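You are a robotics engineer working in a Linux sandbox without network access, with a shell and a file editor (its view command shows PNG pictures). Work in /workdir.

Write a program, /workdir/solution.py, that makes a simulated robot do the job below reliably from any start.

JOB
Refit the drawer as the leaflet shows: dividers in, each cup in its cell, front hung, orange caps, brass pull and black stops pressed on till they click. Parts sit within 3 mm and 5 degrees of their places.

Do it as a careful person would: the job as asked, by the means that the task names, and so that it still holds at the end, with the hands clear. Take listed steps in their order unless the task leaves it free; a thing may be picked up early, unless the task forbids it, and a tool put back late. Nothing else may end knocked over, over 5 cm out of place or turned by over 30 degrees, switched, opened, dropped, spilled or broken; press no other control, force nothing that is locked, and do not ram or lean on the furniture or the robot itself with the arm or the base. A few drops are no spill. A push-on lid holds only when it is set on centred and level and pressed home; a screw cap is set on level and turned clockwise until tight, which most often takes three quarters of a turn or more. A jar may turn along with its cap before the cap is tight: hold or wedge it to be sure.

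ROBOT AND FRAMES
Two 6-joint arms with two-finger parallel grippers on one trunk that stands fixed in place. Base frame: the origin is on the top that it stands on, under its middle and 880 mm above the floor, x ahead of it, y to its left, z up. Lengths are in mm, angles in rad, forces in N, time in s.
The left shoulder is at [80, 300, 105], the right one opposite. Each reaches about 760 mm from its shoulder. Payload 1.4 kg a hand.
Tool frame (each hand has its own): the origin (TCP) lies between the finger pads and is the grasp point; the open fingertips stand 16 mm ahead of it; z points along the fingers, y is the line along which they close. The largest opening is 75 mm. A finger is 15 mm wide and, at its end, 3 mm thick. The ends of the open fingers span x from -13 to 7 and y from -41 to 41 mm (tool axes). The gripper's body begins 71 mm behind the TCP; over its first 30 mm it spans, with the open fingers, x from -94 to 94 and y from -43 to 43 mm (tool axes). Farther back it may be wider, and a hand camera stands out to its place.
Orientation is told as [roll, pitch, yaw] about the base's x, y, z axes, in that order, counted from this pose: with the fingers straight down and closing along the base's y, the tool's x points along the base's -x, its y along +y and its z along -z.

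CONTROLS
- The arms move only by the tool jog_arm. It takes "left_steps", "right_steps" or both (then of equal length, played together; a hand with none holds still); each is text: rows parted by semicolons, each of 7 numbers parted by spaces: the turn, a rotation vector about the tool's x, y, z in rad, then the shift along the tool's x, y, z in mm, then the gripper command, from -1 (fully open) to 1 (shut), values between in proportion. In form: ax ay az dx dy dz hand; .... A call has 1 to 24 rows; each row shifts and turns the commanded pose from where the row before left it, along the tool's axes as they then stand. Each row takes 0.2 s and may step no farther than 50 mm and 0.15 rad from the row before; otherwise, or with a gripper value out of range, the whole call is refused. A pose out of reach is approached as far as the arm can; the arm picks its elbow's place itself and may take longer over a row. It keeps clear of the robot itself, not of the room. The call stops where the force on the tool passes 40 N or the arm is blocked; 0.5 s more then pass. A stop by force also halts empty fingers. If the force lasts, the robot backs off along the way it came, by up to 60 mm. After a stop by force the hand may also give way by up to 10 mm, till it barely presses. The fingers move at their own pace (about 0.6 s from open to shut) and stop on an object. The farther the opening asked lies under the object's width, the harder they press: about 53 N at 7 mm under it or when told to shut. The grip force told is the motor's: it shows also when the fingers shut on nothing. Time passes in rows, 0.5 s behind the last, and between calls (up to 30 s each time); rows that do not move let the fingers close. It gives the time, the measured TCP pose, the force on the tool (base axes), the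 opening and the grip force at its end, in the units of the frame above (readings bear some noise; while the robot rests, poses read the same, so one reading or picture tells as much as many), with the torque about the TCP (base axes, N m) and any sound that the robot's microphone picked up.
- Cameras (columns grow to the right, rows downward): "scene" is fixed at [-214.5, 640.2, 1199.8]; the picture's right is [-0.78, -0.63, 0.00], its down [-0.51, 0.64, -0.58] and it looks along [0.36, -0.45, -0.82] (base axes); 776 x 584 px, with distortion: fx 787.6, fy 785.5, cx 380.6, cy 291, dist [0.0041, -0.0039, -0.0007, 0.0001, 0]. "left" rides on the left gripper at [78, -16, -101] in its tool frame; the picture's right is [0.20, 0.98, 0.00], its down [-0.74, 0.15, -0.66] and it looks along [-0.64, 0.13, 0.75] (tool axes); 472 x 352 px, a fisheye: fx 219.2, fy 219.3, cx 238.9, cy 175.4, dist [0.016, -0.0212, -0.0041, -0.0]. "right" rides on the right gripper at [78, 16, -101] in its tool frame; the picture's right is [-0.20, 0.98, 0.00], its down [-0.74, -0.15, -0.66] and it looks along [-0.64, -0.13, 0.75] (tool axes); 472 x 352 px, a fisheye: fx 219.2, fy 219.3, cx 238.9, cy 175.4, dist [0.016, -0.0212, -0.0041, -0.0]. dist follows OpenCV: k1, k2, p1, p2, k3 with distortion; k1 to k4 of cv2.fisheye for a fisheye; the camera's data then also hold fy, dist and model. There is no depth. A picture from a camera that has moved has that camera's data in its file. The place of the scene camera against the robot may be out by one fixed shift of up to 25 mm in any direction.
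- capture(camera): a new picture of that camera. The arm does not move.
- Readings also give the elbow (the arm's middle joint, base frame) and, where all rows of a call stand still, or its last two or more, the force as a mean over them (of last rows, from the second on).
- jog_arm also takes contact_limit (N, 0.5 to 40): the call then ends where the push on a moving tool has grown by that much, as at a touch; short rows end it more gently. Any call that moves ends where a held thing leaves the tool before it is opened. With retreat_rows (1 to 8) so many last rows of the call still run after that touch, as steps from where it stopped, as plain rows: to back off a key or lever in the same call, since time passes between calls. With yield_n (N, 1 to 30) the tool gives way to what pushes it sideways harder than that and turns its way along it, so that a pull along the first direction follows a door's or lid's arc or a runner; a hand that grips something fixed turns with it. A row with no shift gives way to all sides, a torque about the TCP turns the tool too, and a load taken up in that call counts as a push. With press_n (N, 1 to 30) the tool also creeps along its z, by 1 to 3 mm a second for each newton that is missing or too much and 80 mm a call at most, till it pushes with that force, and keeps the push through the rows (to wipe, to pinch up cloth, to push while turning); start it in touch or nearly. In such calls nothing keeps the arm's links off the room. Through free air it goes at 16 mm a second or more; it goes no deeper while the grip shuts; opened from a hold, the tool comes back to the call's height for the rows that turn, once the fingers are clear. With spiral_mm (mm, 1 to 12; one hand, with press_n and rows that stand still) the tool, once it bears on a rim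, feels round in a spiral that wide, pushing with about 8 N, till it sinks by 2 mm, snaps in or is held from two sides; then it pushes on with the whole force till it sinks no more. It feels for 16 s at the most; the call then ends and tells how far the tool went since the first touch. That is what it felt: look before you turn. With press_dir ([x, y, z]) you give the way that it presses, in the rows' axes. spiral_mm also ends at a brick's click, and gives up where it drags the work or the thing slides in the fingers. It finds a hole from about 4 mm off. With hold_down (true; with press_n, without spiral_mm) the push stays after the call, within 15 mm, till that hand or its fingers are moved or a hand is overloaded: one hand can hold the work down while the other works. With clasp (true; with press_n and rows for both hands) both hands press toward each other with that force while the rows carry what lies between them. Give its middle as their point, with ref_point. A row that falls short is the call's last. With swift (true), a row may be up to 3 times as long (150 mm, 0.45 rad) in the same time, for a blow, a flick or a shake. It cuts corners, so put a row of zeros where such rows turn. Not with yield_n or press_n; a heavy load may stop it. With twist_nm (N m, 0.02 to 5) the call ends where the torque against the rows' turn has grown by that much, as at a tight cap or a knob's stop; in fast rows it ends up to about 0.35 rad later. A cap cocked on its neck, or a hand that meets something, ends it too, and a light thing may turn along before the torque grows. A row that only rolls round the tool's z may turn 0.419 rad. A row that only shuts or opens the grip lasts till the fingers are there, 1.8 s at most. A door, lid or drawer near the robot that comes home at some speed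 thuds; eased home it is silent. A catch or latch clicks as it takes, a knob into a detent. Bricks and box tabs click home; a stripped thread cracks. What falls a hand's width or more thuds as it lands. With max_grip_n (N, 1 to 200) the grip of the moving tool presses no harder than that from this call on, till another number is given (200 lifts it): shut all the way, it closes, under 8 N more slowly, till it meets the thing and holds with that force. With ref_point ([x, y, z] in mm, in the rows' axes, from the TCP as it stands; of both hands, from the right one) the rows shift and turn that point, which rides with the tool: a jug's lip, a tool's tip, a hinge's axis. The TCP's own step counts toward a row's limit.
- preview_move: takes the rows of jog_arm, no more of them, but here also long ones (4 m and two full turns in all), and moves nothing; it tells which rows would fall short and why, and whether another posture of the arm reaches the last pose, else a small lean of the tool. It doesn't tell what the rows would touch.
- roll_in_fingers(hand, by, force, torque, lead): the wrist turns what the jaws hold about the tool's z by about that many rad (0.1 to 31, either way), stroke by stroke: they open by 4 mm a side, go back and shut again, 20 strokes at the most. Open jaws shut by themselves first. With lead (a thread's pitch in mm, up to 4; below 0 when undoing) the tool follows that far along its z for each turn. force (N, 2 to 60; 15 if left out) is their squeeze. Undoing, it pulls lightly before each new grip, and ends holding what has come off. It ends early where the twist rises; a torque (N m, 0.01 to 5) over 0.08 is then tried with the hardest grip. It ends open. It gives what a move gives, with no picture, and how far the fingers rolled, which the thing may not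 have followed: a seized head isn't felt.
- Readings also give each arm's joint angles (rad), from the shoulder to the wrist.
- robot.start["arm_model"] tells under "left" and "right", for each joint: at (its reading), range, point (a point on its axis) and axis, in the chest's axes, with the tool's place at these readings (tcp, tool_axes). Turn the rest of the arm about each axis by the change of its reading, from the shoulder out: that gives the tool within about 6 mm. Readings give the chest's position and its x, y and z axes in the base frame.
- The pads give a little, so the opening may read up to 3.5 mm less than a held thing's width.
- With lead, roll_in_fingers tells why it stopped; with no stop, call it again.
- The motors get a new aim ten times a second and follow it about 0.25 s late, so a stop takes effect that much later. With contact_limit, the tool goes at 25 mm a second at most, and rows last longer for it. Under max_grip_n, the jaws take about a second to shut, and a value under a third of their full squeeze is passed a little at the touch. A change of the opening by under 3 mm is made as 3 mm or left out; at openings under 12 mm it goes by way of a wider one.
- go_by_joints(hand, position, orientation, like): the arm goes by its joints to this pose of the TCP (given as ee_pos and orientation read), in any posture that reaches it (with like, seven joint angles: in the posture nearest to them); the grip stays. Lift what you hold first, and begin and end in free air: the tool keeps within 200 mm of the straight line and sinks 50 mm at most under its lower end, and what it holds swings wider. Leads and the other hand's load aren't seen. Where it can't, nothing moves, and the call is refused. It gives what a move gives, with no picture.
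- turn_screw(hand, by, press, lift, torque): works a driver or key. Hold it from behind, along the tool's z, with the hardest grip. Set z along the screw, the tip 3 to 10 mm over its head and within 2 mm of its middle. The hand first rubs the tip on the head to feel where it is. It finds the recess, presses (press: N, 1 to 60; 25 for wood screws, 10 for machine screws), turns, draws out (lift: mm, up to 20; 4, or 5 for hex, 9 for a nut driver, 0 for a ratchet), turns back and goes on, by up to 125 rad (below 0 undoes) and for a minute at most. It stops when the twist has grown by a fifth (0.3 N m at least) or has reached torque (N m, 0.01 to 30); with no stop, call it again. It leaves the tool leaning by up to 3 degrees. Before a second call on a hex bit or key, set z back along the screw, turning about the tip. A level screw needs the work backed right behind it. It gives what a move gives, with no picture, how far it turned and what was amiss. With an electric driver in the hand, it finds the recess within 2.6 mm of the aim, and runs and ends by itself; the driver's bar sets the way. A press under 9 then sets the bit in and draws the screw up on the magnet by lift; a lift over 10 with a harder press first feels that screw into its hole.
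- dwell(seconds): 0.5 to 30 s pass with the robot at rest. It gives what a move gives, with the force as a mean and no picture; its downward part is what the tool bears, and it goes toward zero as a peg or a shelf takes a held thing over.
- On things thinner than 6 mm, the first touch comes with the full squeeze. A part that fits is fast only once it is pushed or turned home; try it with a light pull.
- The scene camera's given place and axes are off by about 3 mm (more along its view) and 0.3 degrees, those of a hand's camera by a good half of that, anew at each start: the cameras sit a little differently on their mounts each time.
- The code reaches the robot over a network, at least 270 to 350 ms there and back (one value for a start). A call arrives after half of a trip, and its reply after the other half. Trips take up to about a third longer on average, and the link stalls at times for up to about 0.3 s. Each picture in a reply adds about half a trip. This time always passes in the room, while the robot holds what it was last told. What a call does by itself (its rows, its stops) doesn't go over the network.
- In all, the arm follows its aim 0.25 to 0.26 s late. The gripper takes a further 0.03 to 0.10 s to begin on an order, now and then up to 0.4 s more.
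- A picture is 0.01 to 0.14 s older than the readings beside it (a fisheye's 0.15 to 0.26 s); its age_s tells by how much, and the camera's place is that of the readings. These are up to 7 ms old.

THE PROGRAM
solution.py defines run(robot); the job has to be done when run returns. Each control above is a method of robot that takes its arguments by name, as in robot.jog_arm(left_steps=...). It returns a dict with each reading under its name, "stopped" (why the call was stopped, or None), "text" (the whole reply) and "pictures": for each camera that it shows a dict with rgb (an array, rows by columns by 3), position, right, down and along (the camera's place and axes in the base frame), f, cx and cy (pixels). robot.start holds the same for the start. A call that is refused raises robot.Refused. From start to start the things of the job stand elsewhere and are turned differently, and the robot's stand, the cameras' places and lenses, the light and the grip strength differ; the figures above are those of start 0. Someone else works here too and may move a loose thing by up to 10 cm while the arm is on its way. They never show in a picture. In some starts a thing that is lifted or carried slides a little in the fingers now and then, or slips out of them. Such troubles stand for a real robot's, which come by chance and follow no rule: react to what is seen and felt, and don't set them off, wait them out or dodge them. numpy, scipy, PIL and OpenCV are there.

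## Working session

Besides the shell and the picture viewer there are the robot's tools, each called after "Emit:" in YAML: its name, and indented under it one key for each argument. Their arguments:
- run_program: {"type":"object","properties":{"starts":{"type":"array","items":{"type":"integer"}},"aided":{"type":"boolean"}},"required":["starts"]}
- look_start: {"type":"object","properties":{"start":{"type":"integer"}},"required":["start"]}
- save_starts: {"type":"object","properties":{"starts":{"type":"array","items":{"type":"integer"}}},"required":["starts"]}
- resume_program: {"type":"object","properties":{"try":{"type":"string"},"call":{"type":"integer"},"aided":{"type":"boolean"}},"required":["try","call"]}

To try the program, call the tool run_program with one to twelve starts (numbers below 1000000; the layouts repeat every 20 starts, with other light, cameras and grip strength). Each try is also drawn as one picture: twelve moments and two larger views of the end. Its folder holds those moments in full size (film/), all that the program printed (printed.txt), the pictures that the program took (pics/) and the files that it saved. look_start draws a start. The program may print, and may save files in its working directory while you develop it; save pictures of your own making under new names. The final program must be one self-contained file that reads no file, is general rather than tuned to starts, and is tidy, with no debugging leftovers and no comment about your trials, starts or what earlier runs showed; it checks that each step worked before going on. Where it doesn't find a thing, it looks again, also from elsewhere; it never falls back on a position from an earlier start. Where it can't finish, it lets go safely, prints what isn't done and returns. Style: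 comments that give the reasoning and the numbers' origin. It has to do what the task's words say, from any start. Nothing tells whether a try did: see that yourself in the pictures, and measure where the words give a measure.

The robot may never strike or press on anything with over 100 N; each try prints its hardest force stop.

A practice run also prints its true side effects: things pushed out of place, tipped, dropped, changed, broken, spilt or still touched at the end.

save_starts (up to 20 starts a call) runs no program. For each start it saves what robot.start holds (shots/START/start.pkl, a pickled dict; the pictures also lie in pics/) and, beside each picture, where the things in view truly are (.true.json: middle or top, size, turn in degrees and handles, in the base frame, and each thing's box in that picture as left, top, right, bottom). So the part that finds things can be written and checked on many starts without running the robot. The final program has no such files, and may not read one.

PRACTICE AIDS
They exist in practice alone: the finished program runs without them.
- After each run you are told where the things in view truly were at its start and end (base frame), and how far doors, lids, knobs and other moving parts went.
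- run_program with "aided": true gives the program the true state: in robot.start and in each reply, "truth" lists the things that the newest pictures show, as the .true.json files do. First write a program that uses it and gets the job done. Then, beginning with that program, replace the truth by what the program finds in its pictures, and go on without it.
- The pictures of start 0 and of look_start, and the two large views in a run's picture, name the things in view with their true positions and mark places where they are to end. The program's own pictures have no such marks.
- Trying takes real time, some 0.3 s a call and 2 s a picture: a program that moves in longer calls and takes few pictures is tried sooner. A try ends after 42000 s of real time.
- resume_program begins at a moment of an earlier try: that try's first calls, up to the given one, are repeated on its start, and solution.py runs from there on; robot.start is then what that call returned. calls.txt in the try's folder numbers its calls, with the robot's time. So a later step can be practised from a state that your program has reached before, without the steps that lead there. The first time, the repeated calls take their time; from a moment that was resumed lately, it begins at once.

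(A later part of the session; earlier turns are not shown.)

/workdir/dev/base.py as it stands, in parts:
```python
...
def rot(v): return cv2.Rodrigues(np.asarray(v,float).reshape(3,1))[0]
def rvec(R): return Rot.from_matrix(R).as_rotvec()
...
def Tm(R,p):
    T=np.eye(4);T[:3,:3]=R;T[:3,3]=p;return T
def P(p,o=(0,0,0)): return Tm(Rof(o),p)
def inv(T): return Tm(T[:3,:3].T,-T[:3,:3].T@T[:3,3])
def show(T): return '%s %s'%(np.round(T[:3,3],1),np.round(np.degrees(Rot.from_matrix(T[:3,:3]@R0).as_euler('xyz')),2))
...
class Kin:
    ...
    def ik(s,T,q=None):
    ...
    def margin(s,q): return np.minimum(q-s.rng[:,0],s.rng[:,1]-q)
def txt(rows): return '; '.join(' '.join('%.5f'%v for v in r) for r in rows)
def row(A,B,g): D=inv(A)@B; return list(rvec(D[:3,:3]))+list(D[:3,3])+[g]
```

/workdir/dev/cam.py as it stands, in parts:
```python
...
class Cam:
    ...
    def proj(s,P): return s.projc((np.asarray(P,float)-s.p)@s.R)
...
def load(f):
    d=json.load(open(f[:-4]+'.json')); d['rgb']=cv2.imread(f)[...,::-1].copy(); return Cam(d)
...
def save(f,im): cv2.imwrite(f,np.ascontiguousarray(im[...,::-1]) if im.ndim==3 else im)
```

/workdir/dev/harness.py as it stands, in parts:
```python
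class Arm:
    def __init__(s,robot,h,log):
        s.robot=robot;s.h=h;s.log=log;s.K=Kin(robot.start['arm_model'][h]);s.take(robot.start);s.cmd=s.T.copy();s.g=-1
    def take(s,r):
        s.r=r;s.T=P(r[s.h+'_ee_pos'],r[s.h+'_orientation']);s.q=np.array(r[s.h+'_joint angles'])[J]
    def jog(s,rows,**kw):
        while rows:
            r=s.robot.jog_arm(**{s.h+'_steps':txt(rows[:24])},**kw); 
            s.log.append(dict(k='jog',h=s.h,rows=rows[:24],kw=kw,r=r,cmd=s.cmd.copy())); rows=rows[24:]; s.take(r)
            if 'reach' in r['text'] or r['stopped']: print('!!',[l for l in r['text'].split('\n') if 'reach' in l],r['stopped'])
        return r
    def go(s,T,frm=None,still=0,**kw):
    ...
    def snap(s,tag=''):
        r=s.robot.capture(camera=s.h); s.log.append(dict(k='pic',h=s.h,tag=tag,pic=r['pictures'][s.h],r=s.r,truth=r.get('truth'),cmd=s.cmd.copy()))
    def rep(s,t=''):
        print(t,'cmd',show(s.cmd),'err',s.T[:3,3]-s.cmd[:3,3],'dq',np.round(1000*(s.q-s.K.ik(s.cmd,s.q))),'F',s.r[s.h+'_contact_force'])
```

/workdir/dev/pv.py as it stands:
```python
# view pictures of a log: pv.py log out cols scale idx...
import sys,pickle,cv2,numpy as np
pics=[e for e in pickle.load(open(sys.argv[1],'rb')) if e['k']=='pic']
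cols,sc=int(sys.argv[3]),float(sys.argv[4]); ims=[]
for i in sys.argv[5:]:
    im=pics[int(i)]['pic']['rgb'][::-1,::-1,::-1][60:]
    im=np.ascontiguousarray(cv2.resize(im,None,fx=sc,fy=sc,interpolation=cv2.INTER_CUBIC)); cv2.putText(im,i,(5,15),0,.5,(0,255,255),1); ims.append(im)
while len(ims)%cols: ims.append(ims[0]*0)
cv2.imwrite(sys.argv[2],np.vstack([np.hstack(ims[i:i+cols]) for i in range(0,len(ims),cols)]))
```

View /workdir/v/a.png

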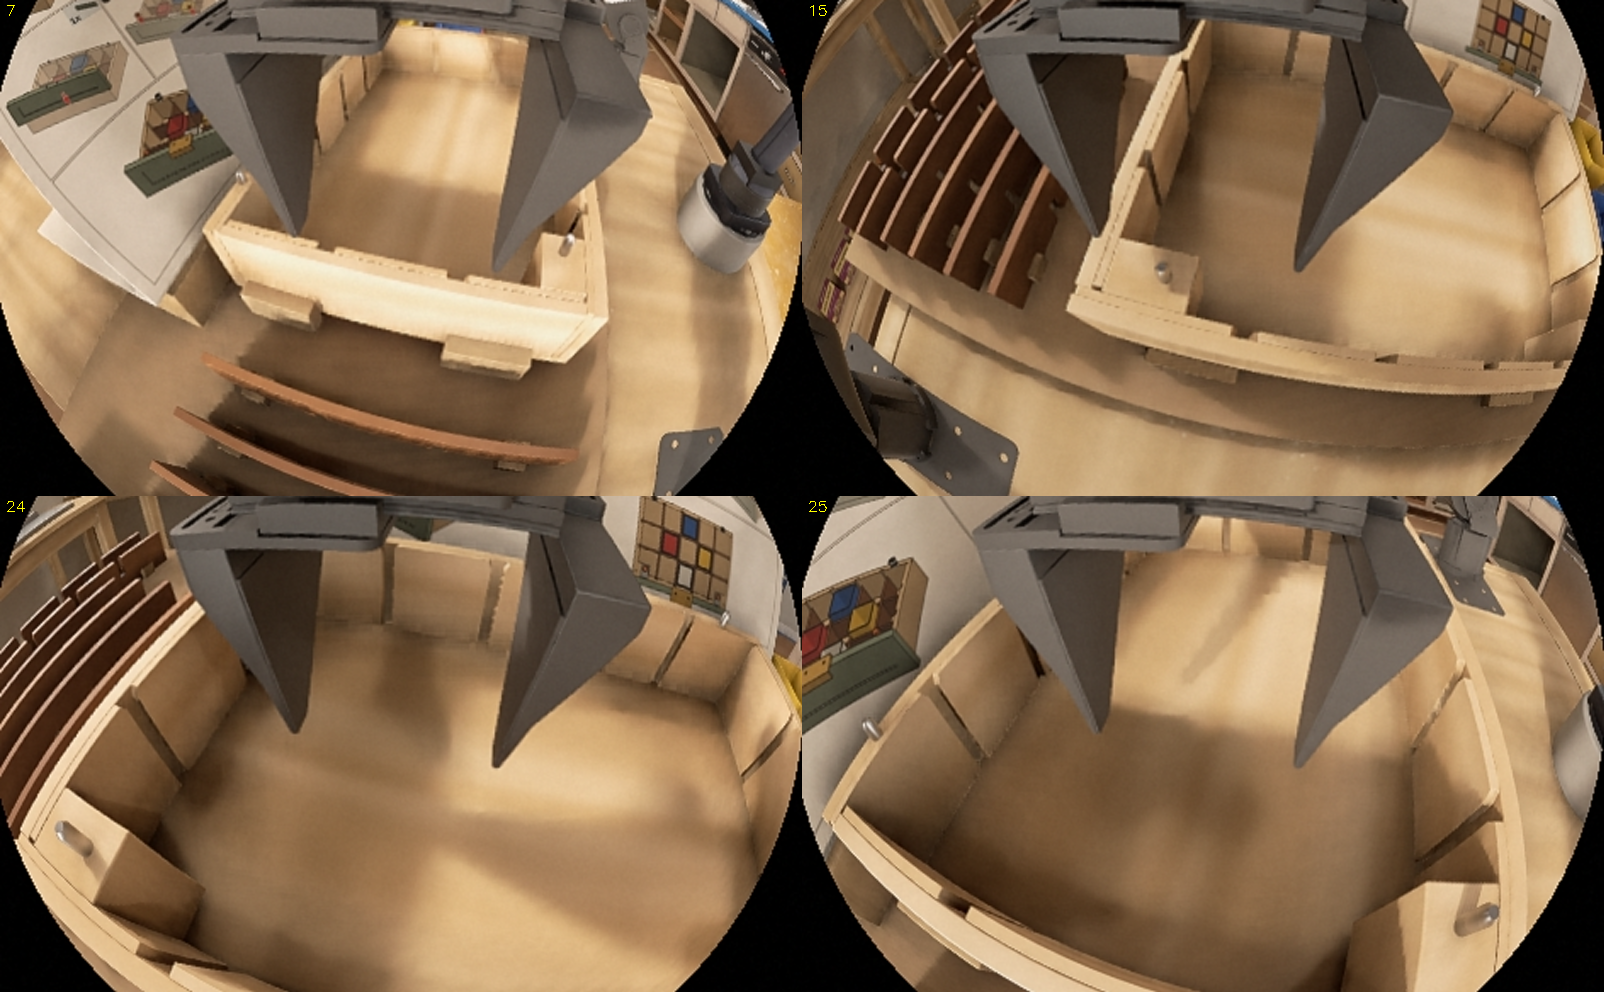

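```bash
cd /workdir; cat > dev/exp3.py <<'EOF'
RP=[([330,-294,150],[0,0,0]),([250,-280,120],[0,0,0]),([205,-280,90],[0,0,0]),([185,-292,80],[0,.3,0]),([225,-260,75],[0,0,1.2]),([260,-280,150],[0,0,0.]),([260,-280,150],[0,0,-1.2]),([230,-370,150],[0,0,-1.57]),([340,-370,150],[0,0,-1.57]),([440,-350,145],[0,0,-1.57]),([340,-390,150],[0,0,0]),([400,-390,150],[0,-.08,0]),([260,-390,150],[0,0,0]),([340,-390,150],[0,0,1.57]),
 ([300,-260,150],[0,0,1.2]),([300,-170,140],[0,0,1.57]),([300,-100,140],[0,0,1.57]),([300,-20,135],[0,0,1.57]),([200,0,135],[0,0,1.57]),([200,-120,130],[0,0,1.57]),([200,-120,130],[0,0,0]),([230,-125,120],[0,0.3,0]),([280,0,135],[0,0,0]),([280,-90,135],[0,0,0]),([370,-120,130],[0,0,0]),([300,-70,135],[0,0,0]),([300,-70,75],[0,0,0]),([300,-70,140],[0,0,0]),([330,-294,150],[0,0,0])]
def run(robot):
    log=[dict(k='start',r=robot.start)]
    R=A=Arm(robot,'right',log)
    for i,(p,o) in enumerate(RP):
        A.go(P(p,o),still=1); A.snap(i)
    for g in (1,0,-1):
        A.g=g; A.jog([[0]*6+[g]]*3); A.snap('g%d'%g)
    A.go(P([280,-300,150])); A.rep('here')
    rng=np.random.default_rng(0); res=[]
    while len(res)<400:
        x=rng.uniform(130,260);z=rng.uniform(25,180);yaw=rng.uniform(-2,2);t=rng.uniform(-.8,.3)
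        T=P([x,-300,z],[0,t,yaw]); q=A.K.ik(T)
        if not np.all(A.K.margin(q)>0.02): continue
        r=robot.preview_move(right_steps=txt([row(A.cmd,T,-1)])); res.append((q,T,r['text']))
        if len(res)<4: print(show(T),r['text'],list(r))
    pickle.dump(res,open('prev.pkl','wb'))
    for p,o in (([330,-250,140],[0,0,0]),([280,-300,150],[0,0,0]),([282,-300,150],[0,0,0])):
        r=robot.go_by_joints(hand='right',position=p,orientation=o,like=A.r['right_joint angles']); A.take(r); A.cmd=P(p,o); A.rep('gbj'); print(r['clock'])
        A.jog([[0]*6+[-1]]*8); A.rep('still')
    print(A.r['text'])
    pickle.dump(log,open('log.pkl','wb'))
EOF
cat dev/base.py dev/harness.py dev/exp3.py > solution.py
```

```text
(no output)
```

Emit:
run_program:
  starts: [2]

```text
start 2: the program ran to its end; ended at 218 s after 471 calls; force stops 0; side effects: none; picture: runs/006_start2/film.png
truly, at the start (base frame, mm): long divider middle [330.0, 408.0, 34.0], turned 0.0 degrees; long divider middle [330.0, 371.0, 34.0], turned 0.0 degrees; short divider middle [285.0, 334.0, 34.0], turned 0.0 degrees; short divider middle [285.0, 297.0, 34.0], turned 0.0 degrees; short divider middle [285.0, 260.0, 34.0], turned 0.0 degrees; short divider middle [285.0, 223.0, 34.0], turned 0.0 degrees; sage drawer front panel middle [340.0, -393.0, 62.0], turned 0.0 degrees; red insert cup middle [315.0, -309.0, 42.0], turned -90.0 degrees; blue insert cup middle [315.0, -227.0, 42.0], turned -90.0 degrees; yellow insert cup middle [407.0, -244.0, 42.0], turned -90.0 degrees; white insert cup middle [407.0, -326.0, 42.0], turned -90.0 degrees; brass edge pull middle [183.0, -292.0, 30.0], turned -90.0 degrees; locking cap middle [250.0, -213.0, 24.0], turned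 -90.0 degrees; rubber stop middle [250.0, -306.0, 23.0], turned -90.0 degrees; locking cap middle [250.0, -259.0, 24.0], turned -90.0 degrees; drawer work board middle [385.0, 0.0, 31.0], turned -90.0 degrees
truly, at the end (base frame, mm): long divider middle [330.0, 408.0, 34.0], turned 0.0 degrees; long divider middle [330.0, 371.0, 34.0], turned 0.0 degrees; short divider middle [285.0, 334.0, 34.0], turned 0.0 degrees; short divider middle [285.0, 297.0, 34.0], turned 0.0 degrees; short divider middle [285.0, 260.0, 34.0], turned 0.0 degrees; short divider middle [285.0, 223.0, 34.0], turned 0.0 degrees; sage drawer front panel middle [340.0, -393.0, 62.0], turned 0.0 degrees; red insert cup middle [315.0, -309.0, 42.0], turned -90.0 degrees; blue insert cup middle [315.0, -227.0, 42.0], turned -90.0 degrees; yellow insert cup middle [407.0, -244.0, 42.0], turned -90.0 degrees; white insert cup middle [407.0, -326.0, 42.0], turned -90.0 degrees; brass edge pull middle [183.0, -292.0, 30.0], turned -90.0 degrees; locking cap middle [250.0, -213.0, 24.0], turned -90.0 degrees; rubber stop middle [250.0, -306.0, 23.0], turned -90.0 degrees; locking cap middle [250.0, -259.0, 24.0], turned -90.0 degrees; rubber stop middle [212.0, -209.0, 23.0], turned 176.0 degrees
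here cmd [ 280. -300.  150.] [0. 0. 0.] err [4.6 2.4 2.4] dq [ 10.  14. -24.   5.   5.  19.] F [1.0, 0.5, 1.1]
[ 235.7 -300.   166.5] [ 0.    0.14 24.44] every row is in reach ['stopped', 'text', 'every row is in reach', 'pictures']
[ 241.5 -300.    30.2] [  0.   -34.77  52.63] every row is in reach ['stopped', 'text', 'every row is in reach', 'pictures']
[ 242.2 -300.   108.9] [  0.  -19.2 -45.9] every row is in reach ['stopped', 'text', 'every row is in reach', 'pictures']
gbj cmd [ 330. -250.  140.] [0. 0. 0.] err [-6.7 -4.  -1.5] dq [ -6. -12.  25.   4.   0. -29.] F [-1.3, -0.3, -1.8]
208.8
still cmd [ 330. -250.  140.] [0. 0. 0.] err [-5.1 -1.8 -0.6] dq [ -3. -12.  18.   3.   0.  -6.] F [-2.9, -0.8, -1.9]
gbj cmd [ 280. -300.  150.] [0. 0. 0.] err [6.3 2.4 1.7] dq [  7.  11. -19.  -8.   3.  38.] F [-0.3, -0.6, 1.7]
212.3
still cmd [ 280. -300.  150.] [0. 0. 0.] err [4.1 0.3 0.7] dq [  3.   9. -12.  -6.   3.   9.] F [1.8, 0.1, 1.3]
gbj cmd [ 282. -300.  150.] [0. 0. 0.] err [2.2 0.4 0.6] dq [ 3.  1. -4. -5.  3.  9.] F [1.1, 0.2, 1.3]
215.8
still cmd [ 282. -300.  150.] [0. 0. 0.] err [2.1 0.4 0.6] dq [ 3.  1. -4. -5.  3.  9.] F [0.4, 0.6, 0.6]
clock: 218.2
left_ee_pos: [397.1, 294.1, 118.0]
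left_orientation: [-0.012, 0.003, 0.004]
left_contact_force: [-0.4, -0.2, -0.2]
left_mean force: [0.13, -0.02, 0.07]
left_torque: [0.03, 0.02, -0.01]
left_opening: 75.0
left_grip_force: 0.1
left_joint angles: [0.009, 0.431, 0.0, 1.328, 1.388, 1.559, 0.012]
left_elbow: [190.1, 299.1, 344.9]
right_ee_pos: [284.1, -299.6, 150.6]
right_orientation: [-0.003, -0.009, -0.005]
right_contact_force: [0.4, 0.6, 0.6]
right_mean force: [0.77, 0.35, 0.58]
right_torque: [-0.02, -0.01, 0.02]
right_opening: 75.0
right_grip_force: 0.0
right_joint angles: [0.003, -0.019, 0.0, 1.742, 1.41, 1.574, 0.009]
right_elbow: [75.0, -299.9, 369.0]
right joints allow a turn about the tool's z of: [2.094, -2.094]
chest position: [-0.1, 0.1, 104.9]
chest axes: [[1.0, 0.0, 0.0], [0.0, 1.0, 0.0], [0.0, 0.0, 1.0]]
```

```bash
cd /workdir; cat $(ls -d runs/* | tail -1)/printed.txt | sed 's/  */ /g' | head -20 | cut -c1-400
```

```text
here cmd [ 280. -300. 150.] [0. 0. 0.] err [4.6 2.4 2.4] dq [ 10. 14. -24. 5. 5. 19.] F [1.0, 0.5, 1.1]
[ 235.7 -300. 166.5] [ 0. 0.14 24.44] every row is in reach ['stopped', 'text', 'every row is in reach', 'pictures']
[ 241.5 -300. 30.2] [ 0. -34.77 52.63] every row is in reach ['stopped', 'text', 'every row is in reach', 'pictures']
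[ 242.2 -300. 108.9] [ 0. -19.2 -45.9] every row is in reach ['stopped', 'text', 'every row is in reach', 'pictures']
gbj cmd [ 330. -250. 140.] [0. 0. 0.] err [-6.7 -4. -1.5] dq [ -6. -12. 25. 4. 0. -29.] F [-1.3, -0.3, -1.8]
208.8
still cmd [ 330. -250. 140.] [0. 0. 0.] err [-5.1 -1.8 -0.6] dq [ -3. -12. 18. 3. 0. -6.] F [-2.9, -0.8, -1.9]
gbj cmd [ 280. -300. 150.] [0. 0. 0.] err [6.3 2.4 1.7] dq [ 7. 11. -19. -8. 3. 38.] F [-0.3, -0.6, 1.7]
212.3
still cmd [ 280. -300. 150.] [0. 0. 0.] err [4.1 0.3 0.7] dq [ 3. 9. -12. -6. 3. 9.] F [1.8, 0.1, 1.3]
gbj cmd [ 282. -300. 150.] [0. 0. 0.] err [2.2 0.4 0.6] dq [ 3. 1. -4. -5. 3. 9.] F [1.1, 0.2, 1.3]
215.8
still cmd [ 282. -300. 150.] [0. 0. 0.] err [2.1 0.4 0.6] dq [ 3. 1. -4. -5. 3. 9.] F [0.4, 0.6, 0.6]
clock: 218.2
left_ee_pos: [397.1, 294.1, 118.0]
left_orientation: [-0.012, 0.003, 0.004]
left_contact_force: [-0.4, -0.2, -0.2]
left_mean force: [0.13, -0.02, 0.07]
left_torque: [0.03, 0.02, -0.01]
left_opening: 75.0
```

```bash
cd /workdir; cat > dev/t.py <<'EOF'
from base import *
res=pickle.load(open('runs/006_start2/prev.pkl','rb'))
from collections import Counter
import re
print(Counter(re.sub(r'[\d.]+','#',t)[:150] for q,T,t in res))
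d=pickle.load(open('shots/2/start.pkl','rb')); K=Kin(d['arm_model']['right'])
def segd(p,a,b):
    t=np.clip((p-a)@(b-a)/((b-a)@(b-a)),0,1); return np.linalg.norm(p-a-t*(b-a))
rows=[]
for q,T,t in res:
    sh=np.array([60+20*np.cos(q[0]),-300+20*np.sin(q[0]),105]); el=sh+264*np.array([np.sin(q[1])*np.cos(q[0]),np.sin(q[1])*np.sin(q[0]),np.cos(q[1])])
    cam=T[:3,:3]@[78,16,-101]+T[:3,3]
    dc=min(segd(cam,sh,el),segd(cam,np.array([60,-300,0.]),sh))
    dt=min(segd(T[:3,3],sh,el),segd(T[:3,3],np.array([60,-300,0.]),sh))
    rows.append((dc,dt,'every' in t,show(T),t))
rows.sort(key=lambda r:r[0])
bad=[r for r in rows if not r[2]]; good=[r for r in rows if r[2]]
print(len(bad),'bad max dc'); 
for r in bad[-12:]: print('%.0f %.0f'%r[:2],r[3],r[4][:90])
print('good min')
for r in good[:8]: print('%.0f %.0f'%r[:2],r[3])
EOF
python3 dev/t.py | sed 's/  */ /g'; python3 dev/pv.py runs/006_start2/log.pkl v/a.png 2 1.7 3 7 12 29
```

```text
Counter({'every row is in reach': 284, "right hand would fall short: row # (row #: the arm would meet the robot's body; short by # mm and # rad; no clear posture reaches the last pose from h": 114, "right hand would fall short: row # (row #: the arm would meet the robot's body; short by # mm and # rad; another posture of the arm reaches the last p": 2})
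116 bad max dc
139 95 [ 171.5 -300. 83.8] [-0. -5.1 91.54] right hand would fall short: row 1 (row 1: the arm would meet the robot's body; short by 7
141 72 [ 151. -300. 97.9] [ -0. -10.67 -77.39] right hand would fall short: row 1 (row 1: the arm would meet the robot's body; short by 2
147 88 [ 165.2 -300. 83.2] [ 0. -23.66 101.01] right hand would fall short: row 1 (row 1: the arm would meet the robot's body; short by 1
149 110 [ 178.2 -300. 32.1] [ 0. -12.89 106.39] right hand would fall short: row 1 (row 1: the arm would meet the robot's body; short by 1
156 106 [ 180.2 -300. 70.1] [ 0. -5.21 107. ] right hand would fall short: row 1 (row 1: the arm would meet the robot's body; short by 6
156 90 [ 168.3 -300. 90.1] [ -0. -16.92 105.94] right hand would fall short: row 1 (row 1: the arm would meet the robot's body; short by 8
161 115 [ 184. -300. 38.2] [ 0. -8.84 -95.78] right hand would fall short: row 1 (row 1: the arm would meet the robot's body; short by 1
161 110 [ 182.6 -300. 55.8] [ 0. -9.26 -93.79] right hand would fall short: row 1 (row 1: the arm would meet the robot's body; short by 8
162 96 [ 174.8 -300. 91.7] [ 0. -10.4 106.81] right hand would fall short: row 1 (row 1: the arm would meet the robot's body; short by 4
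163 116 [ 186.3 -300. 45.6] [ 0. -11.19 112.67] right hand would fall short: row 1 (row 1: the arm would meet the robot's body; short by 9
164 106 [ 179.7 -300. 73.4] [ 0. 3.52 -96.18] right hand would fall short: row 1 (row 1: the arm would meet the robot's body; short by 3
164 121 [ 188.1 -300. 26.3] [ 0. -2.85 -100.76] right hand would fall short: row 1 (row 1: the arm would meet the robot's body; short by 8
good min
47 51 [ 130.7 -300. 99.7] [ 0. -18.23 -11.71]
54 78 [ 154.4 -300. 83.9] [-0. 11.73 36.53]
57 110 [ 177.7 -300. 155.5] [ 0. -40.46 1.12]
57 102 [ 180.2 -300. 88.2] [ 0. -25.22 -16.91]
59 114 [ 187.2 -300. 144.9] [ 0. -34.28 0.21]
60 71 [ 131.7 -300. 153.3] [ 0. -18.36 -0.86]
60 113 [ 188.4 -300. 70.1] [0. 7.94 6.39]
61 103 [ 176.2 -300. 139.1] [ -0. -32.79 21.17]
```

View /workdir/v/a.png

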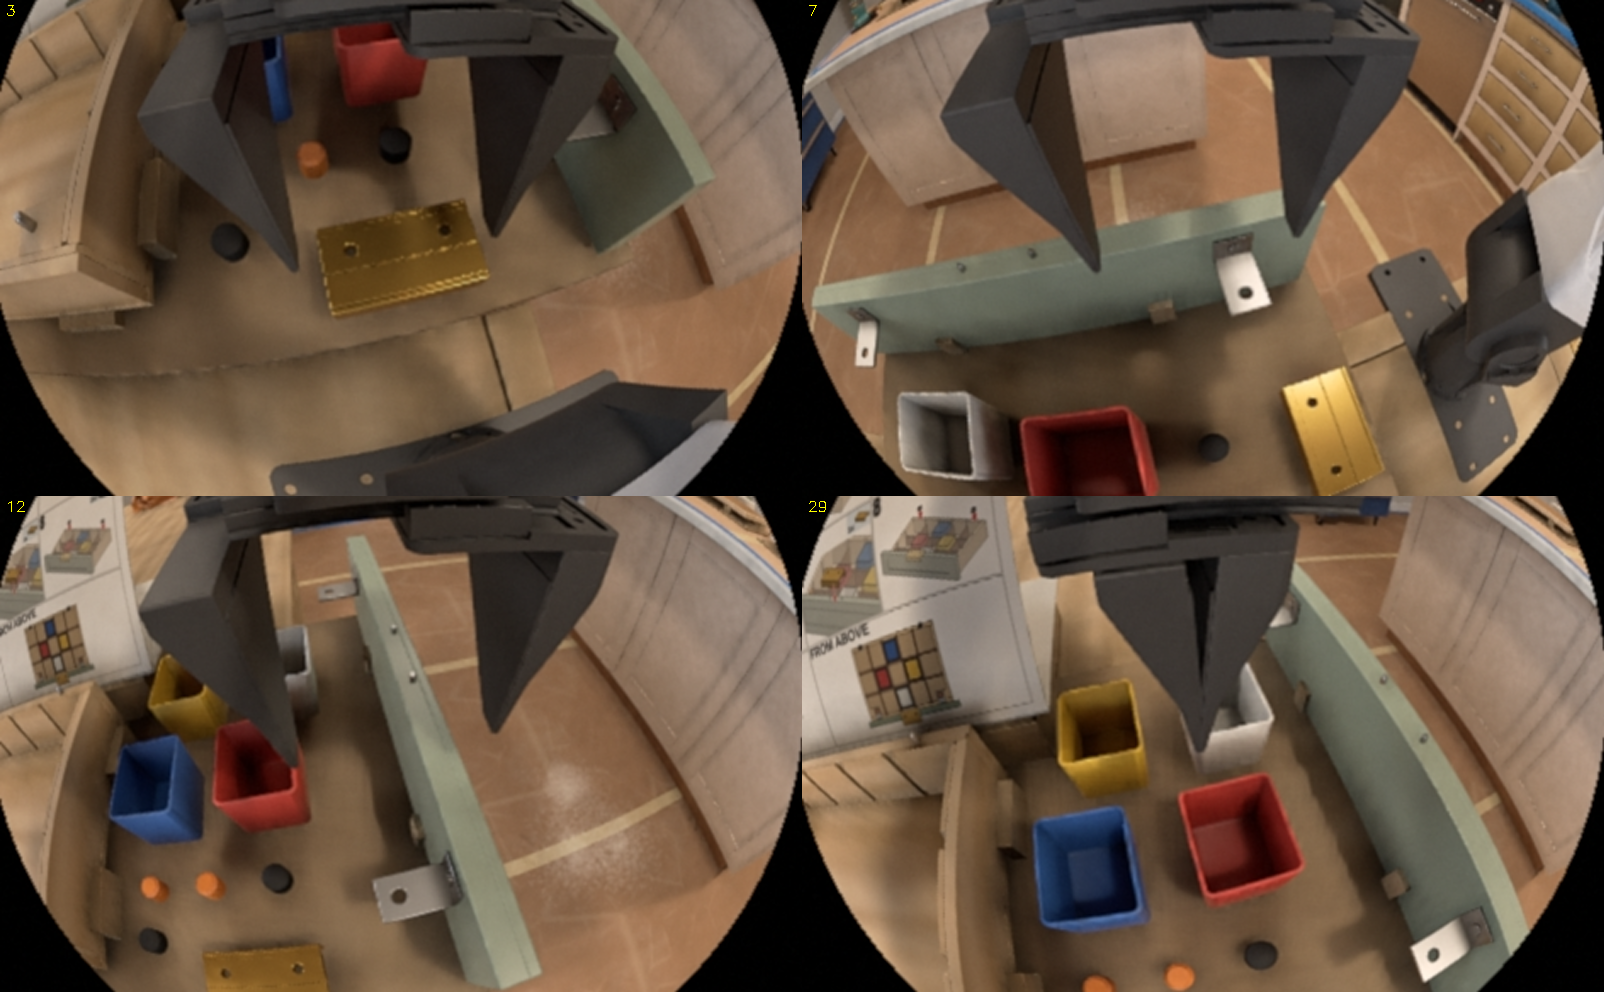

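```bash
cd /workdir; cat > dev/t.py <<'EOF'
from base import *
res=pickle.load(open('runs/006_start2/prev.pkl','rb'))
def segd(p,a,b):
    t=np.clip((p-a)@(b-a)/((b-a)@(b-a)),0,1); return np.linalg.norm(p-a-t*(b-a),axis=-1) if p.ndim==1 else np.linalg.norm(p-a-t[:,None]*(b-a),axis=-1)
ok=np.array(['every' in t for q,T,t in res])
def feats(pt):
    o=[]
    for q,T,t in res:
        sh=np.array([60+20*np.cos(q[0]),-300+20*np.sin(q[0]),105]); el=sh+264*np.array([np.sin(q[1])*np.cos(q[0]),np.sin(q[1])*np.sin(q[0]),np.cos(q[1])])
        p=np.atleast_2d(pt)@T[:3,:3].T+T[:3,3]
        o.append((segd(p,sh,el).min(),segd(p,np.array([60,-300,0.]),sh).min()))
    return np.array(o)
def best(f):
    th=np.sort(f); e=[(np.sum(ok&(f<t))+np.sum(~ok&(f>=t)),t) for t in th]; return min(e)
out=[]
for x in (-60,-44,-20,0,20,40,60,78):
  for y in (0,20,40,60):
    for z in (-120,-100,-80,-60,-30,0):
        f=feats([[x,y,z],[x,-y,z]]); out.append((best(f.min(1)),best(f[:,0]),best(f[:,1]),x,y,z))
out.sort(key=lambda r:min(r[0],r[1],r[2]))
for r in out[:4]: print(r)
Q=np.array([q for q,T,t in res]); print([best(s*Q[:,i]) for i in range(6) for s in (1,-1)])
yaw=np.array([np.degrees(np.arctan2(-T[1,0],-T[0,0])) for q,T,t in res]); X=np.array([T[0,3] for q,T,t in res]); Z=np.array([T[2,3] for q,T,t in res]); tilt=np.array([np.degrees(np.arcsin(T[0,2])) for q,T,t in res])
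for lo in range(-120,120,30):
    m=(yaw>=lo)&(yaw<lo+30)
    b=np.where(m&~ok)[0]; b=b[np.argsort(-X[b])][:4]; g=np.where(m&ok)[0]; g=g[np.argsort(X[g])][:4]
    print(lo,'bad',[(int(X[i]),int(Z[i]),int(tilt[i])) for i in b],'good',[(int(X[i]),int(Z[i]),int(tilt[i])) for i in g])
EOF
python3 dev/t.py | sed 's/np.float64//g; s/np.int64//g' | cut -c1-330
```

```text
(((33), (116.93415660301697)), ((33), (116.93415660301697)), ((33), (116.93415660301697)), -20, 0, -80)
(((36), (109.41567989498395)), ((36), (109.41567989498395)), ((35), (109.41567989498395)), 0, 0, -60)
(((37), (115.42285039126206)), ((37), (115.42285039126206)), ((35), (115.48728839179812)), 0, 0, -80)
(((37), (108.87601677121096)), ((37), (108.87601677121096)), ((37), (108.92848903462196)), -20, 0, -60)
[((110), (-0.4300430680100028)), ((114), (-0.664622329844378)), ((75), (-0.711182678895541)), ((116), (-0.10750581402380431)), ((116), (1.8357515853464121)), ((78), (-2.511637726790318)), ((115), (0.6536383614411052)), ((116), (-1.5136478487864091)), ((114), (0.8546924571322333)), ((115), (-2.3053633180482844)), ((115), (-2.0174
-120 bad [(188, 26, 0), (183, 38, 0), (182, 55, 0), (179, 73, 0)] good [(172, 115, 0), (184, 79, 4), (201, 54, 0), (201, 53, 1)]
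-90 bad [(178, 31, 6), (163, 39, 8), (159, 30, 0), (158, 80, 12)] good [(181, 122, 3), (186, 104, -1), (190, 69, 0), (190, 81, 18)]
-60 bad [(192, 55, 24), (175, 65, 28), (156, 96, 0), (152, 88, 15)] good [(152, 101, -5), (155, 83, -10), (155, 114, 14), (163, 159, 11)]
-30 bad [(241, 52, 37), (213, 70, 35), (204, 39, 36), (193, 29, 13)] good [(130, 99, 17), (131, 153, 18), (131, 106, 28), (144, 121, 6)]
0 bad [(253, 28, 37), (245, 78, 36), (238, 92, 28), (227, 93, 35)] good [(171, 166, 36), (176, 139, 30), (177, 155, 40), (186, 143, 22)]
30 bad [(226, 95, 37), (200, 33, 30), (200, 93, 34), (177, 54, 30)] good [(154, 83, -9), (160, 141, 0), (169, 82, 18), (176, 67, 6)]
60 bad [(198, 60, 14), (171, 53, 0), (159, 117, 0), (149, 33, 5)] good [(169, 111, 6), (192, 61, -4), (197, 86, 6), (198, 125, 10)]
90 bad [(186, 45, -4), (180, 70, -1), (178, 32, -3), (174, 91, -2)] good [(175, 112, 1), (184, 81, 0), (198, 38, -3), (206, 49, 0)]
```

```bash
cd /workdir; cat > dev/trk.py <<'EOF'
# development edge tracker used for measuring the geometry
from base import *
from cam import *
def box_edges(lo,hi,which='all'):
    E=[]
    for a in range(3):
        b,c=[i for i in range(3) if i!=a]
        for u in (lo[b],hi[b]):
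            for v in (lo[c],hi[c]):
                p=np.zeros(3);p[b]=u;p[c]=v;q=p.copy();p[a]=lo[a];q[a]=hi[a]
                if which=='nobottom' and a!=2 and v==lo[2]: continue
                E.append((p,q))
    return E
def chop(E,counts=None,L=12):
    E=np.array(E,float)
    if counts is None: counts=np.maximum(1,np.round(np.linalg.norm(E[:,1]-E[:,0],axis=1)/L)).astype(int)
    idx=np.repeat(np.arange(len(E)),counts); k=np.concatenate([np.arange(c) for c in counts]); n=counts[idx]
    d=E[idx,1]-E[idx,0]
    return np.stack([E[idx,0]+d*(k/n)[:,None],E[idx,0]+d*((k+1)/n)[:,None]],1),counts,idx
def hidden(Pts,eye,B):
    d=eye-Pts; d=np.where(np.abs(d)<1e-9,1e-9,d)
    t0=(B[None,:,0]+.15-Pts[:,None])/d[:,None]; t1=(B[None,:,1]-.15-Pts[:,None])/d[:,None]
    a=np.minimum(t0,t1).max(2); b=np.maximum(t0,t1).min(2)
    return ((a<b)&(b>0)&(a<1)).any(1)
def prep(rgb):
    f=np.log(rgb.astype(np.float32)+12); l=f.mean(2,keepdims=True)
    return np.ascontiguousarray(l+2*(f-l))
def gripmask(h,w=75):
    m=np.zeros((352,472),np.uint8); cv2.circle(m,(239,175),228,1,-1)
    g=np.zeros_like(m)
    # polygons in the rotated, 1.7x picture of the left hand, open
    for poly in ([(295,345),(160,140),(215,0),(620,0),(660,215),(500,385),(485,370),(515,150),(395,135),(385,160),(328,160),(315,340)],):
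        p=np.array(poly)/1.7
        if h=='right': p[:,0]=466-p[:,0]
        cv2.fillPoly(g,[p.astype(np.int32)],1)
    g=cv2.dilate(g,np.ones((5,5),np.uint8))[::-1,::-1]
    m[g>0]=0; m[:3]=0;m[-3:]=0
    return m
def observe(c,S,B,R,step=.5):
    mid=S.mean(1)
    ok=~(hidden(S[:,0]*.85+S[:,1]*.15,c.p,B)|hidden(S[:,0]*.15+S[:,1]*.85,c.p,B))
    ok&=((mid-c.p)@c.R)[:,2]>10
    t=np.linspace(.12,.88,7)
    uv=c.proj(S[:,:1]+(S[:,1:]-S[:,:1])*t[None,:,None])
    ij=np.round(uv).astype(int); ins=(ij[...,0]>=0)&(ij[...,0]<c.mask.shape[1])&(ij[...,1]>=0)&(ij[...,1]<c.mask.shape[0])
    ok&=ins.all(1); ij[~ins]=0; ok&=c.mask[ij[...,1],ij[...,0]].all(1)
    tv=uv[:,-1]-uv[:,0]; L=np.linalg.norm(tv,axis=1); ok&=L>1.5
    I=np.where(ok)[0]; uv=uv[I]; L=L[I]; n=np.stack([-tv[I,1],tv[I,0]],1)/L[:,None]
    d=np.arange(-R-1,R+1.01,step)
    g=(uv[:,:,None]+d[None,None,:,None]*n[:,None,None]).astype(np.float32).reshape(-1,len(d),2)
    v=cv2.remap(c.f,g,None,cv2.INTER_CUBIC,borderMode=cv2.BORDER_REPLICATE).reshape(len(I),7,len(d),3).mean(1)
    G=np.linalg.norm(v[:,4:]-v[:,:-4],axis=2)/np.sqrt(3) if step==.5 else np.linalg.norm(v[:,2:]-v[:,:-2],axis=2)/np.sqrt(3)
    m=mid[I]; u0=c.proj(m)
    g3=np.stack([((c.proj(m+e*.01)-u0)*n).sum(1)/.01 for e in np.eye(3)],1)
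    return I,m,g3,G,L
def peaks(G,R,step=.5):
    a,b,cc=G[:,:-2],G[:,1:-1],G[:,2:]
    pk=(b>a)&(b>=cc)&(b>.03)
    off=np.where(pk,.5*(a-cc)/np.minimum(a-2*b+cc,-1e-9),0)
    return (np.arange(1,G.shape[1]-1)+off)*step-R,np.where(pk,b/(b+.12),0)
def move(c,d,ctr):
    r=rot(d[3:]); c.p=r@(c.p-ctr)+ctr+d[:3]; c.R=r@c.R
def coarse(c,S,B,ctr,sig,rng,R=30):
    from scipy.ndimage import gaussian_filter1d, uniform_filter1d
    I,m,g3,G,L=observe(c,S,B,R,1.)
    Jm=-np.hstack([g3,np.cross(m-ctr,g3)])*sig
    G=G/(G+.15); w=np.minimum(L,12)/12
    Z=rng.normal(size=(4000,6)); sp=.5
    for bl in (3,2.5,2,1.5,1.2,1,.7):
        F=gaussian_filter1d(G,bl,axis=1); F=(F-uniform_filter1d(F,21,axis=1))*w[:,None]; F[:,0]=0;F[:,-1]=0
        k=np.clip(np.rint(Z@Jm.T+R).astype(int),0,2*R)
        sc=F[np.arange(len(I)),k].sum(1)*bl-.15*(Z**2).sum(1)
        top=Z[np.argsort(-sc)[:100]]; best=top[0]
        Z=np.repeat(top,30,0)+rng.normal(size=(3000,6))*sp*rng.uniform(.1,1,(3000,1)); Z[:100]=top; sp*=.62
    move(c,best*sig,ctr); return sc.max()
def match(c,S,B,sg,R=5):
    I,m,g3,G,L=observe(c,S,B,R); d,s=peaks(G,R)
    p=s*np.exp(-.5*(d/sg)**2); k=p.argmax(1); r=np.arange(len(I))
    w=p[r,k]*np.minimum(L,10)/10*p[r,k]/(p.sum(1)+1e-9)
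    return I,m,g3,d[r,k],w
def fine(c,S,B,ctr,sgs=(2,1.5,1,.8,.6,.6)):
    for sg in sgs:
        I,m,g3,d,w=match(c,S,B,sg)
        Jm=-np.hstack([g3,np.cross(m-ctr,g3)])
        H=Jm.T@(Jm*w[:,None])/.25+np.diag(1/np.array([5,5,5,.03,.03,.03])**2)
        move(c,np.linalg.solve(H,Jm.T@(w*d)/.25),ctr)
    return w.sum(),len(I),np.sqrt((w*d*d).sum()/w.sum())
def draw(c,S,B,sc=2,crop=None):
    im=cv2.resize(c.rgb,None,fx=sc,fy=sc,interpolation=cv2.INTER_CUBIC)
    I,*_=observe(c,S,B,3)
    for s in S[I]:
        for t in (.25,.75):
            u=(c.proj(s[0]*t+s[1]*(1-t))+.5)*sc-.5; cv2.circle(im,tuple(np.round(u*16).astype(int)),12,(0,255,255),-1,cv2.LINE_AA,4)
    return im[::-1,::-1] if c.fish else im
def views(f):
    out=[]
    for e in pickle.load(open(f,'rb')):
        if e['k']!='pic': continue
        c=Cam(e['pic']); h=e['h']; c.h=h; c.f=prep(c.rgb); c.mask=gripmask(h); c.T=P(e['r'][h+'_ee_pos'],e['r'][h+'_orientation']); c.q=np.array(e['r'][h+'_joint angles'])[J]; c.tag=e['tag']; c.e=e
        c.X=inv(c.T)@Tm(c.R,c.p); out.append(c)
    return out
EOF
cat > dev/mdl.py <<'EOF'
from trk import *
P0=dict(top=84,floor=32,ix=100,iy=150,gw=3.7,gx=34.3,gy1=30.6,gy2=91.8,ltop=84,bx=36,by=36,btop=82,pt=101,py0=-419.5,py1=-401.5)
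def world(p,rack=True,right=True):
    E=[];B=[];N=[]
    def add(n,es): E.extend(es); N.extend([n]*len(es))
    cx=297;top=p['top'];fl=p['floor'];ix=p['ix'];iy=p['iy'];gw=p['gw']
    add('outer',[e for e in box_edges([185,-162,24],[409,162,top])])
    for s in (-1,1):
        B+= [[[185,min(s*154,s*162),24],[409,max(s*154,s*162),top]],[[cx+min(s*104,s*112),-162,24],[cx+max(s*104,s*112),162,top]]]
        cuts=[-iy]+[g+k*gw for g in (-p['gy2'],-p['gy1'],p['gy1'],p['gy2']) for k in (-1,1)]+[iy]
        x=cx+s*ix
        for a,b in zip(cuts[::2],cuts[1::2]):
            B.append([[min(x,cx+s*104),a,24],[max(x,cx+s*104),b,top-2]])
            add('ltop',[([x,a+3,p['ltop']],[x,b-3,p['ltop']])]); add('floor',[([x,a,fl],[x,b,fl])])
        add('groove',[([x,a,fl],[x,a,top-5]) for a in cuts])
        cuts=[-ix]+[g+k*gw for g in (-p['gx'],p['gx']) for k in (-1,1)]+[ix]; y=s*iy
        for a,b in zip(cuts[::2],cuts[1::2]):
            B.append([[cx+a,min(y,s*154),24],[cx+b,max(y,s*154),top-2]])
            add('ltop',[([cx+a+3,y,p['ltop']],[cx+b-3,y,p['ltop']])]); add('floor',[([cx+a,y,fl],[cx+b,y,fl])])
        add('groove',[([cx+a,y,fl],[cx+a,y,top-5]) for a in cuts[1:-1]])
        X=197+p['bx'];Y=s*(150-p['by']);bt=p['btop']
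        B.append([[197,min(Y,s*150),24],[X,max(Y,s*150),bt]])
        add('block',[([197,Y,bt],[X,Y,bt]),([X,Y,bt],[X,s*150,bt]),([X,Y,fl],[X,Y,bt]),([197,Y,fl],[X,Y,fl]),([X,Y,fl],[X,s*150,fl])])
    B.append([[185,-162,24],[409,162,fl]])
    B.append([[150,-430,0],[620,430,16]])
    if rack:
        for x,y,l in [(330,408,153),(330,371,153)]+[(285,y,103) for y in (334,297,260,223)]:
            lo,hi=[x-l,y-3,16],[x+l,y+3,52]; B.append([lo,hi]); add('rack',box_edges(lo,hi,'nobottom'))
    if right:
        lo,hi=[160,p['py0'],16],[520,p['py1'],p['pt']]; B.append([lo,hi]); add('panel',box_edges(lo,hi))
        for x,y in ((315,-309),(315,-227),(407,-244),(407,-326)):
            lo,hi=[x-30,y-26,16],[x+30,y+26,68]; B.append([lo,hi])
            add('cup',[([x-24,y+s*26,68],[x+24,y+s*26,68]) for s in (-1,1)]+[([x+s*30,y-20,68],[x+s*30,y+20,68]) for s in (-1,1)])
    return E,np.array(B,float),N
EOF
cat > dev/t.py <<'EOF'
from mdl import *
import time
E,B,N=world(P0); S,cn,idx=chop(E)
V=views('runs/005_start1/log.pkl')[:30]; rng=np.random.default_rng(0); ims=[]
for i,c in enumerate(V):
    t=time.time(); ctr=c.T[:3,3]; sig=np.array([6,6,6,.04,.04,.04])
    a=coarse(c,S,B,ctr,sig,rng); b=coarse(c,S,B,ctr,sig/3,rng,15); r=fine(c,S,B,ctr)
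    T=Tm(c.R,c.p)@inv(c.X)
    print(i,show(c.T),'d',T[:3,3]-ctr,np.degrees(rvec(T[:3,:3]@c.T[:3,:3].T)),'%.0f %.0f %.0f/%d %.2f %.1fs'%(a,b,*r,time.time()-t))
    if i in (7,15,17,1): ims.append(draw(c,S,B,1.7)[100:])
save('v/a.png',np.vstack([np.hstack(ims[:2]),np.hstack(ims[2:])]))
EOF
python3 dev/t.py | sed 's/  */ /g'
```

```text
0 [336. 293.9 139.2] [-0.52 -0.23 -0.11] d [-0.662 -2.091 0.583] [-0.2 -4.392 3.084] 28 31 123/265 0.31 0.2s
1 [299.5 252.1 109.6] [-0.29 1.38 -0.52] d [-1.457 -3.729 -0.227] [-0.657 -4.225 3.021] 38 40 145/292 0.34 0.2s
2 [257.9 327.7 103.2] [ 0.11 15.01 0.57] d [ 1.142 -1.469 -4.364] [ 0.893 -4.842 3.158] 31 35 131/270 0.33 0.2s
3 [322.8 397.1 101.2] [0.29 1.09 0.29] d [-1.932 2.243 0.962] [ 0.911 -4.492 2.86 ] 20 21 92/194 0.28 0.1s
4 [335.8 332.3 129.2] [ 0.29 0.11 -84.51] d [-2.634 0.517 3.726] [-0.61 -4.157 3.193] 22 27 126/299 0.30 0.2s
5 [305.5 331. 129.9] [-0.4 -0.52 84.51] d [1.019 4.048 3.752] [ 1.04 -4.216 2.51 ] 29 34 138/231 0.23 0.2s
6 [298.2 262.3 148.4] [ 0. 0. -67.32] d [-2.499 -4.892 0.816] [-1.599 -3.689 3.209] 29 34 153/435 0.31 0.2s
7 [293.9 175.9 140.2] [ -1.2 0.52 -89.21] d [-8.127 -6.576 -2.213] [-3.4 -4.046 3.49 ] 15 20 73/202 0.37 0.1s
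8 [298.4 101.6 140.6] [ -0.11 -0.4 -90.58] d [-7.727 -8.852 -2.019] [-3.387 -2.607 2.918] 17 23 80/239 0.40 0.2s
9 [299.5 21.6 137. ] [ 0.17 -0.8 -90.7 ] d [-7.921 -9.835 -2.621] [-3.558 -1.867 3.018] 12 17 59/195 0.36 0.1s
10 [298.3 -29.7 133.7] [ 0.11 -10.08 -90.18] d [-7.776 -9.107 -1. ] [-3.309 -1.738 3.068] 15 20 65/231 0.39 0.2s
11 [252.4 -6.1 129.5] [ -0.69 -0.52 -90.58] d [-10.731 -11.882 -4.398] [-3.822 -1.847 2.854] 8 12 53/184 0.35 0.1s
12 [200.4 -0.3 131.2] [ -0.97 1.09 -90.58] d [-9.271 -9.878 -3.487] [-3.513 -0.549 2.06 ] 8 10 42/188 0.47 0.1s
13 [197.4 118.6 131.5] [ -0.86 0.69 -89.73] d [ -5.342 -10.58 0.721] [-3.604 -0.058 2.223] 15 18 59/261 0.47 0.2s
14 [199.5 117.4 129.7] [ 0.29 0.57 -1.2 ] d [ -7.109 -13.26 -0.936] [-2.538 -3.284 2.628] 30 39 151/471 0.34 0.3s
15 [229.8 126.5 117.7] [ 0.92 16.21 0.4 ] d [ 1.179 -10.91 -6.314] [-0.971 -1.98 3.206] 34 39 111/375 0.49 0.2s
16 [226.3 3.1 132.2] [-0.11 6.42 -0.69] d [ -6.629 -12.888 -2.67 ] [-2.517 -2.852 2.914] 31 46 183/542 0.37 0.3s
17 [275.6 -0.7 136.9] [-0.57 0.06 0.23] d [ -7.312 -13.499 -1.258] [-2.753 -2.771 2.84 ] 30 45 170/506 0.39 0.3s
18 [278.8 87.3 133.2] [0.57 1.09 0.11] d [ -5.148 -12.286 -0.583] [-2.16 -3.295 2.766] 39 44 169/453 0.34 0.2s
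19 [328.2 88.2 134.9] [-0.4 -0.4 0.29] d [ -0.448 -10.424 -3.658] [-1.662 -3.156 3.249] 32 34 136/372 0.38 0.2s
20 [367.4 118.2 131.6] [-0.29 -0.46 0.52] d [-2.445 -9.571 -0.985] [-1.694 -3.713 2.891] 34 38 134/322 0.34 0.2s
21 [362.3 4.8 137.9] [ 0.17 -13.01 -1.2 ] d [-0.728 -8.027 -4.77 ] [-2.325 -2.975 3.475] 15 19 87/283 0.37 0.2s
22 [277.8 -88.3 140.1] [ -0.86 -16.9 -0.52] d [ -9.772 -14.422 -0.916] [-3.891 -1.953 2.7 ] 20 33 129/439 0.37 0.2s
23 [329.6 2.8 71.5] [2.12 0.52 0.92] d [ -4.217 -10.926 -3.301] [-2.365 -3.223 3.116] 14 17 83/235 0.37 0.2s
24 [298.7 70.7 71.7] [1.49 0.8 0.29] d [ 7.605 -6.767 -6.898] [-1.106 -2.674 4.126] 27 29 113/280 0.35 0.2s
25 [301.4 72.7 71.3] [ -0.29 1.09 -88.58] d [-7.498 -9.16 -2.86 ] [-2.998 -2.566 3.178] 13 17 59/131 0.32 0.1s
26 [299. 70.6 139.6] [ 0.63 -0.52 -58.79] d [ -7.539 -12.027 -2.073] [-2.944 -2.524 2.595] 20 26 95/306 0.33 0.2s
27 [299.6 100.4 137.3] [ 1.2 -0.4 55.69] d [ -1.301 -10.6 1.352] [-1.334 -3.373 2.596] 22 26 88/263 0.41 0.2s
28 [300.5 130.4 139.4] [ 0.8 -0.63 73.11] d [-0.812 -8.268 2.615] [-1.249 -3.662 2.701] 28 30 106/302 0.43 0.2s
29 [323.9 292.3 139.9] [0.63 0.57 0.8 ] d [-1.1 -3.538 -0.132] [-0.061 -4.406 3.132] 29 32 128/274 0.34 0.2s
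```

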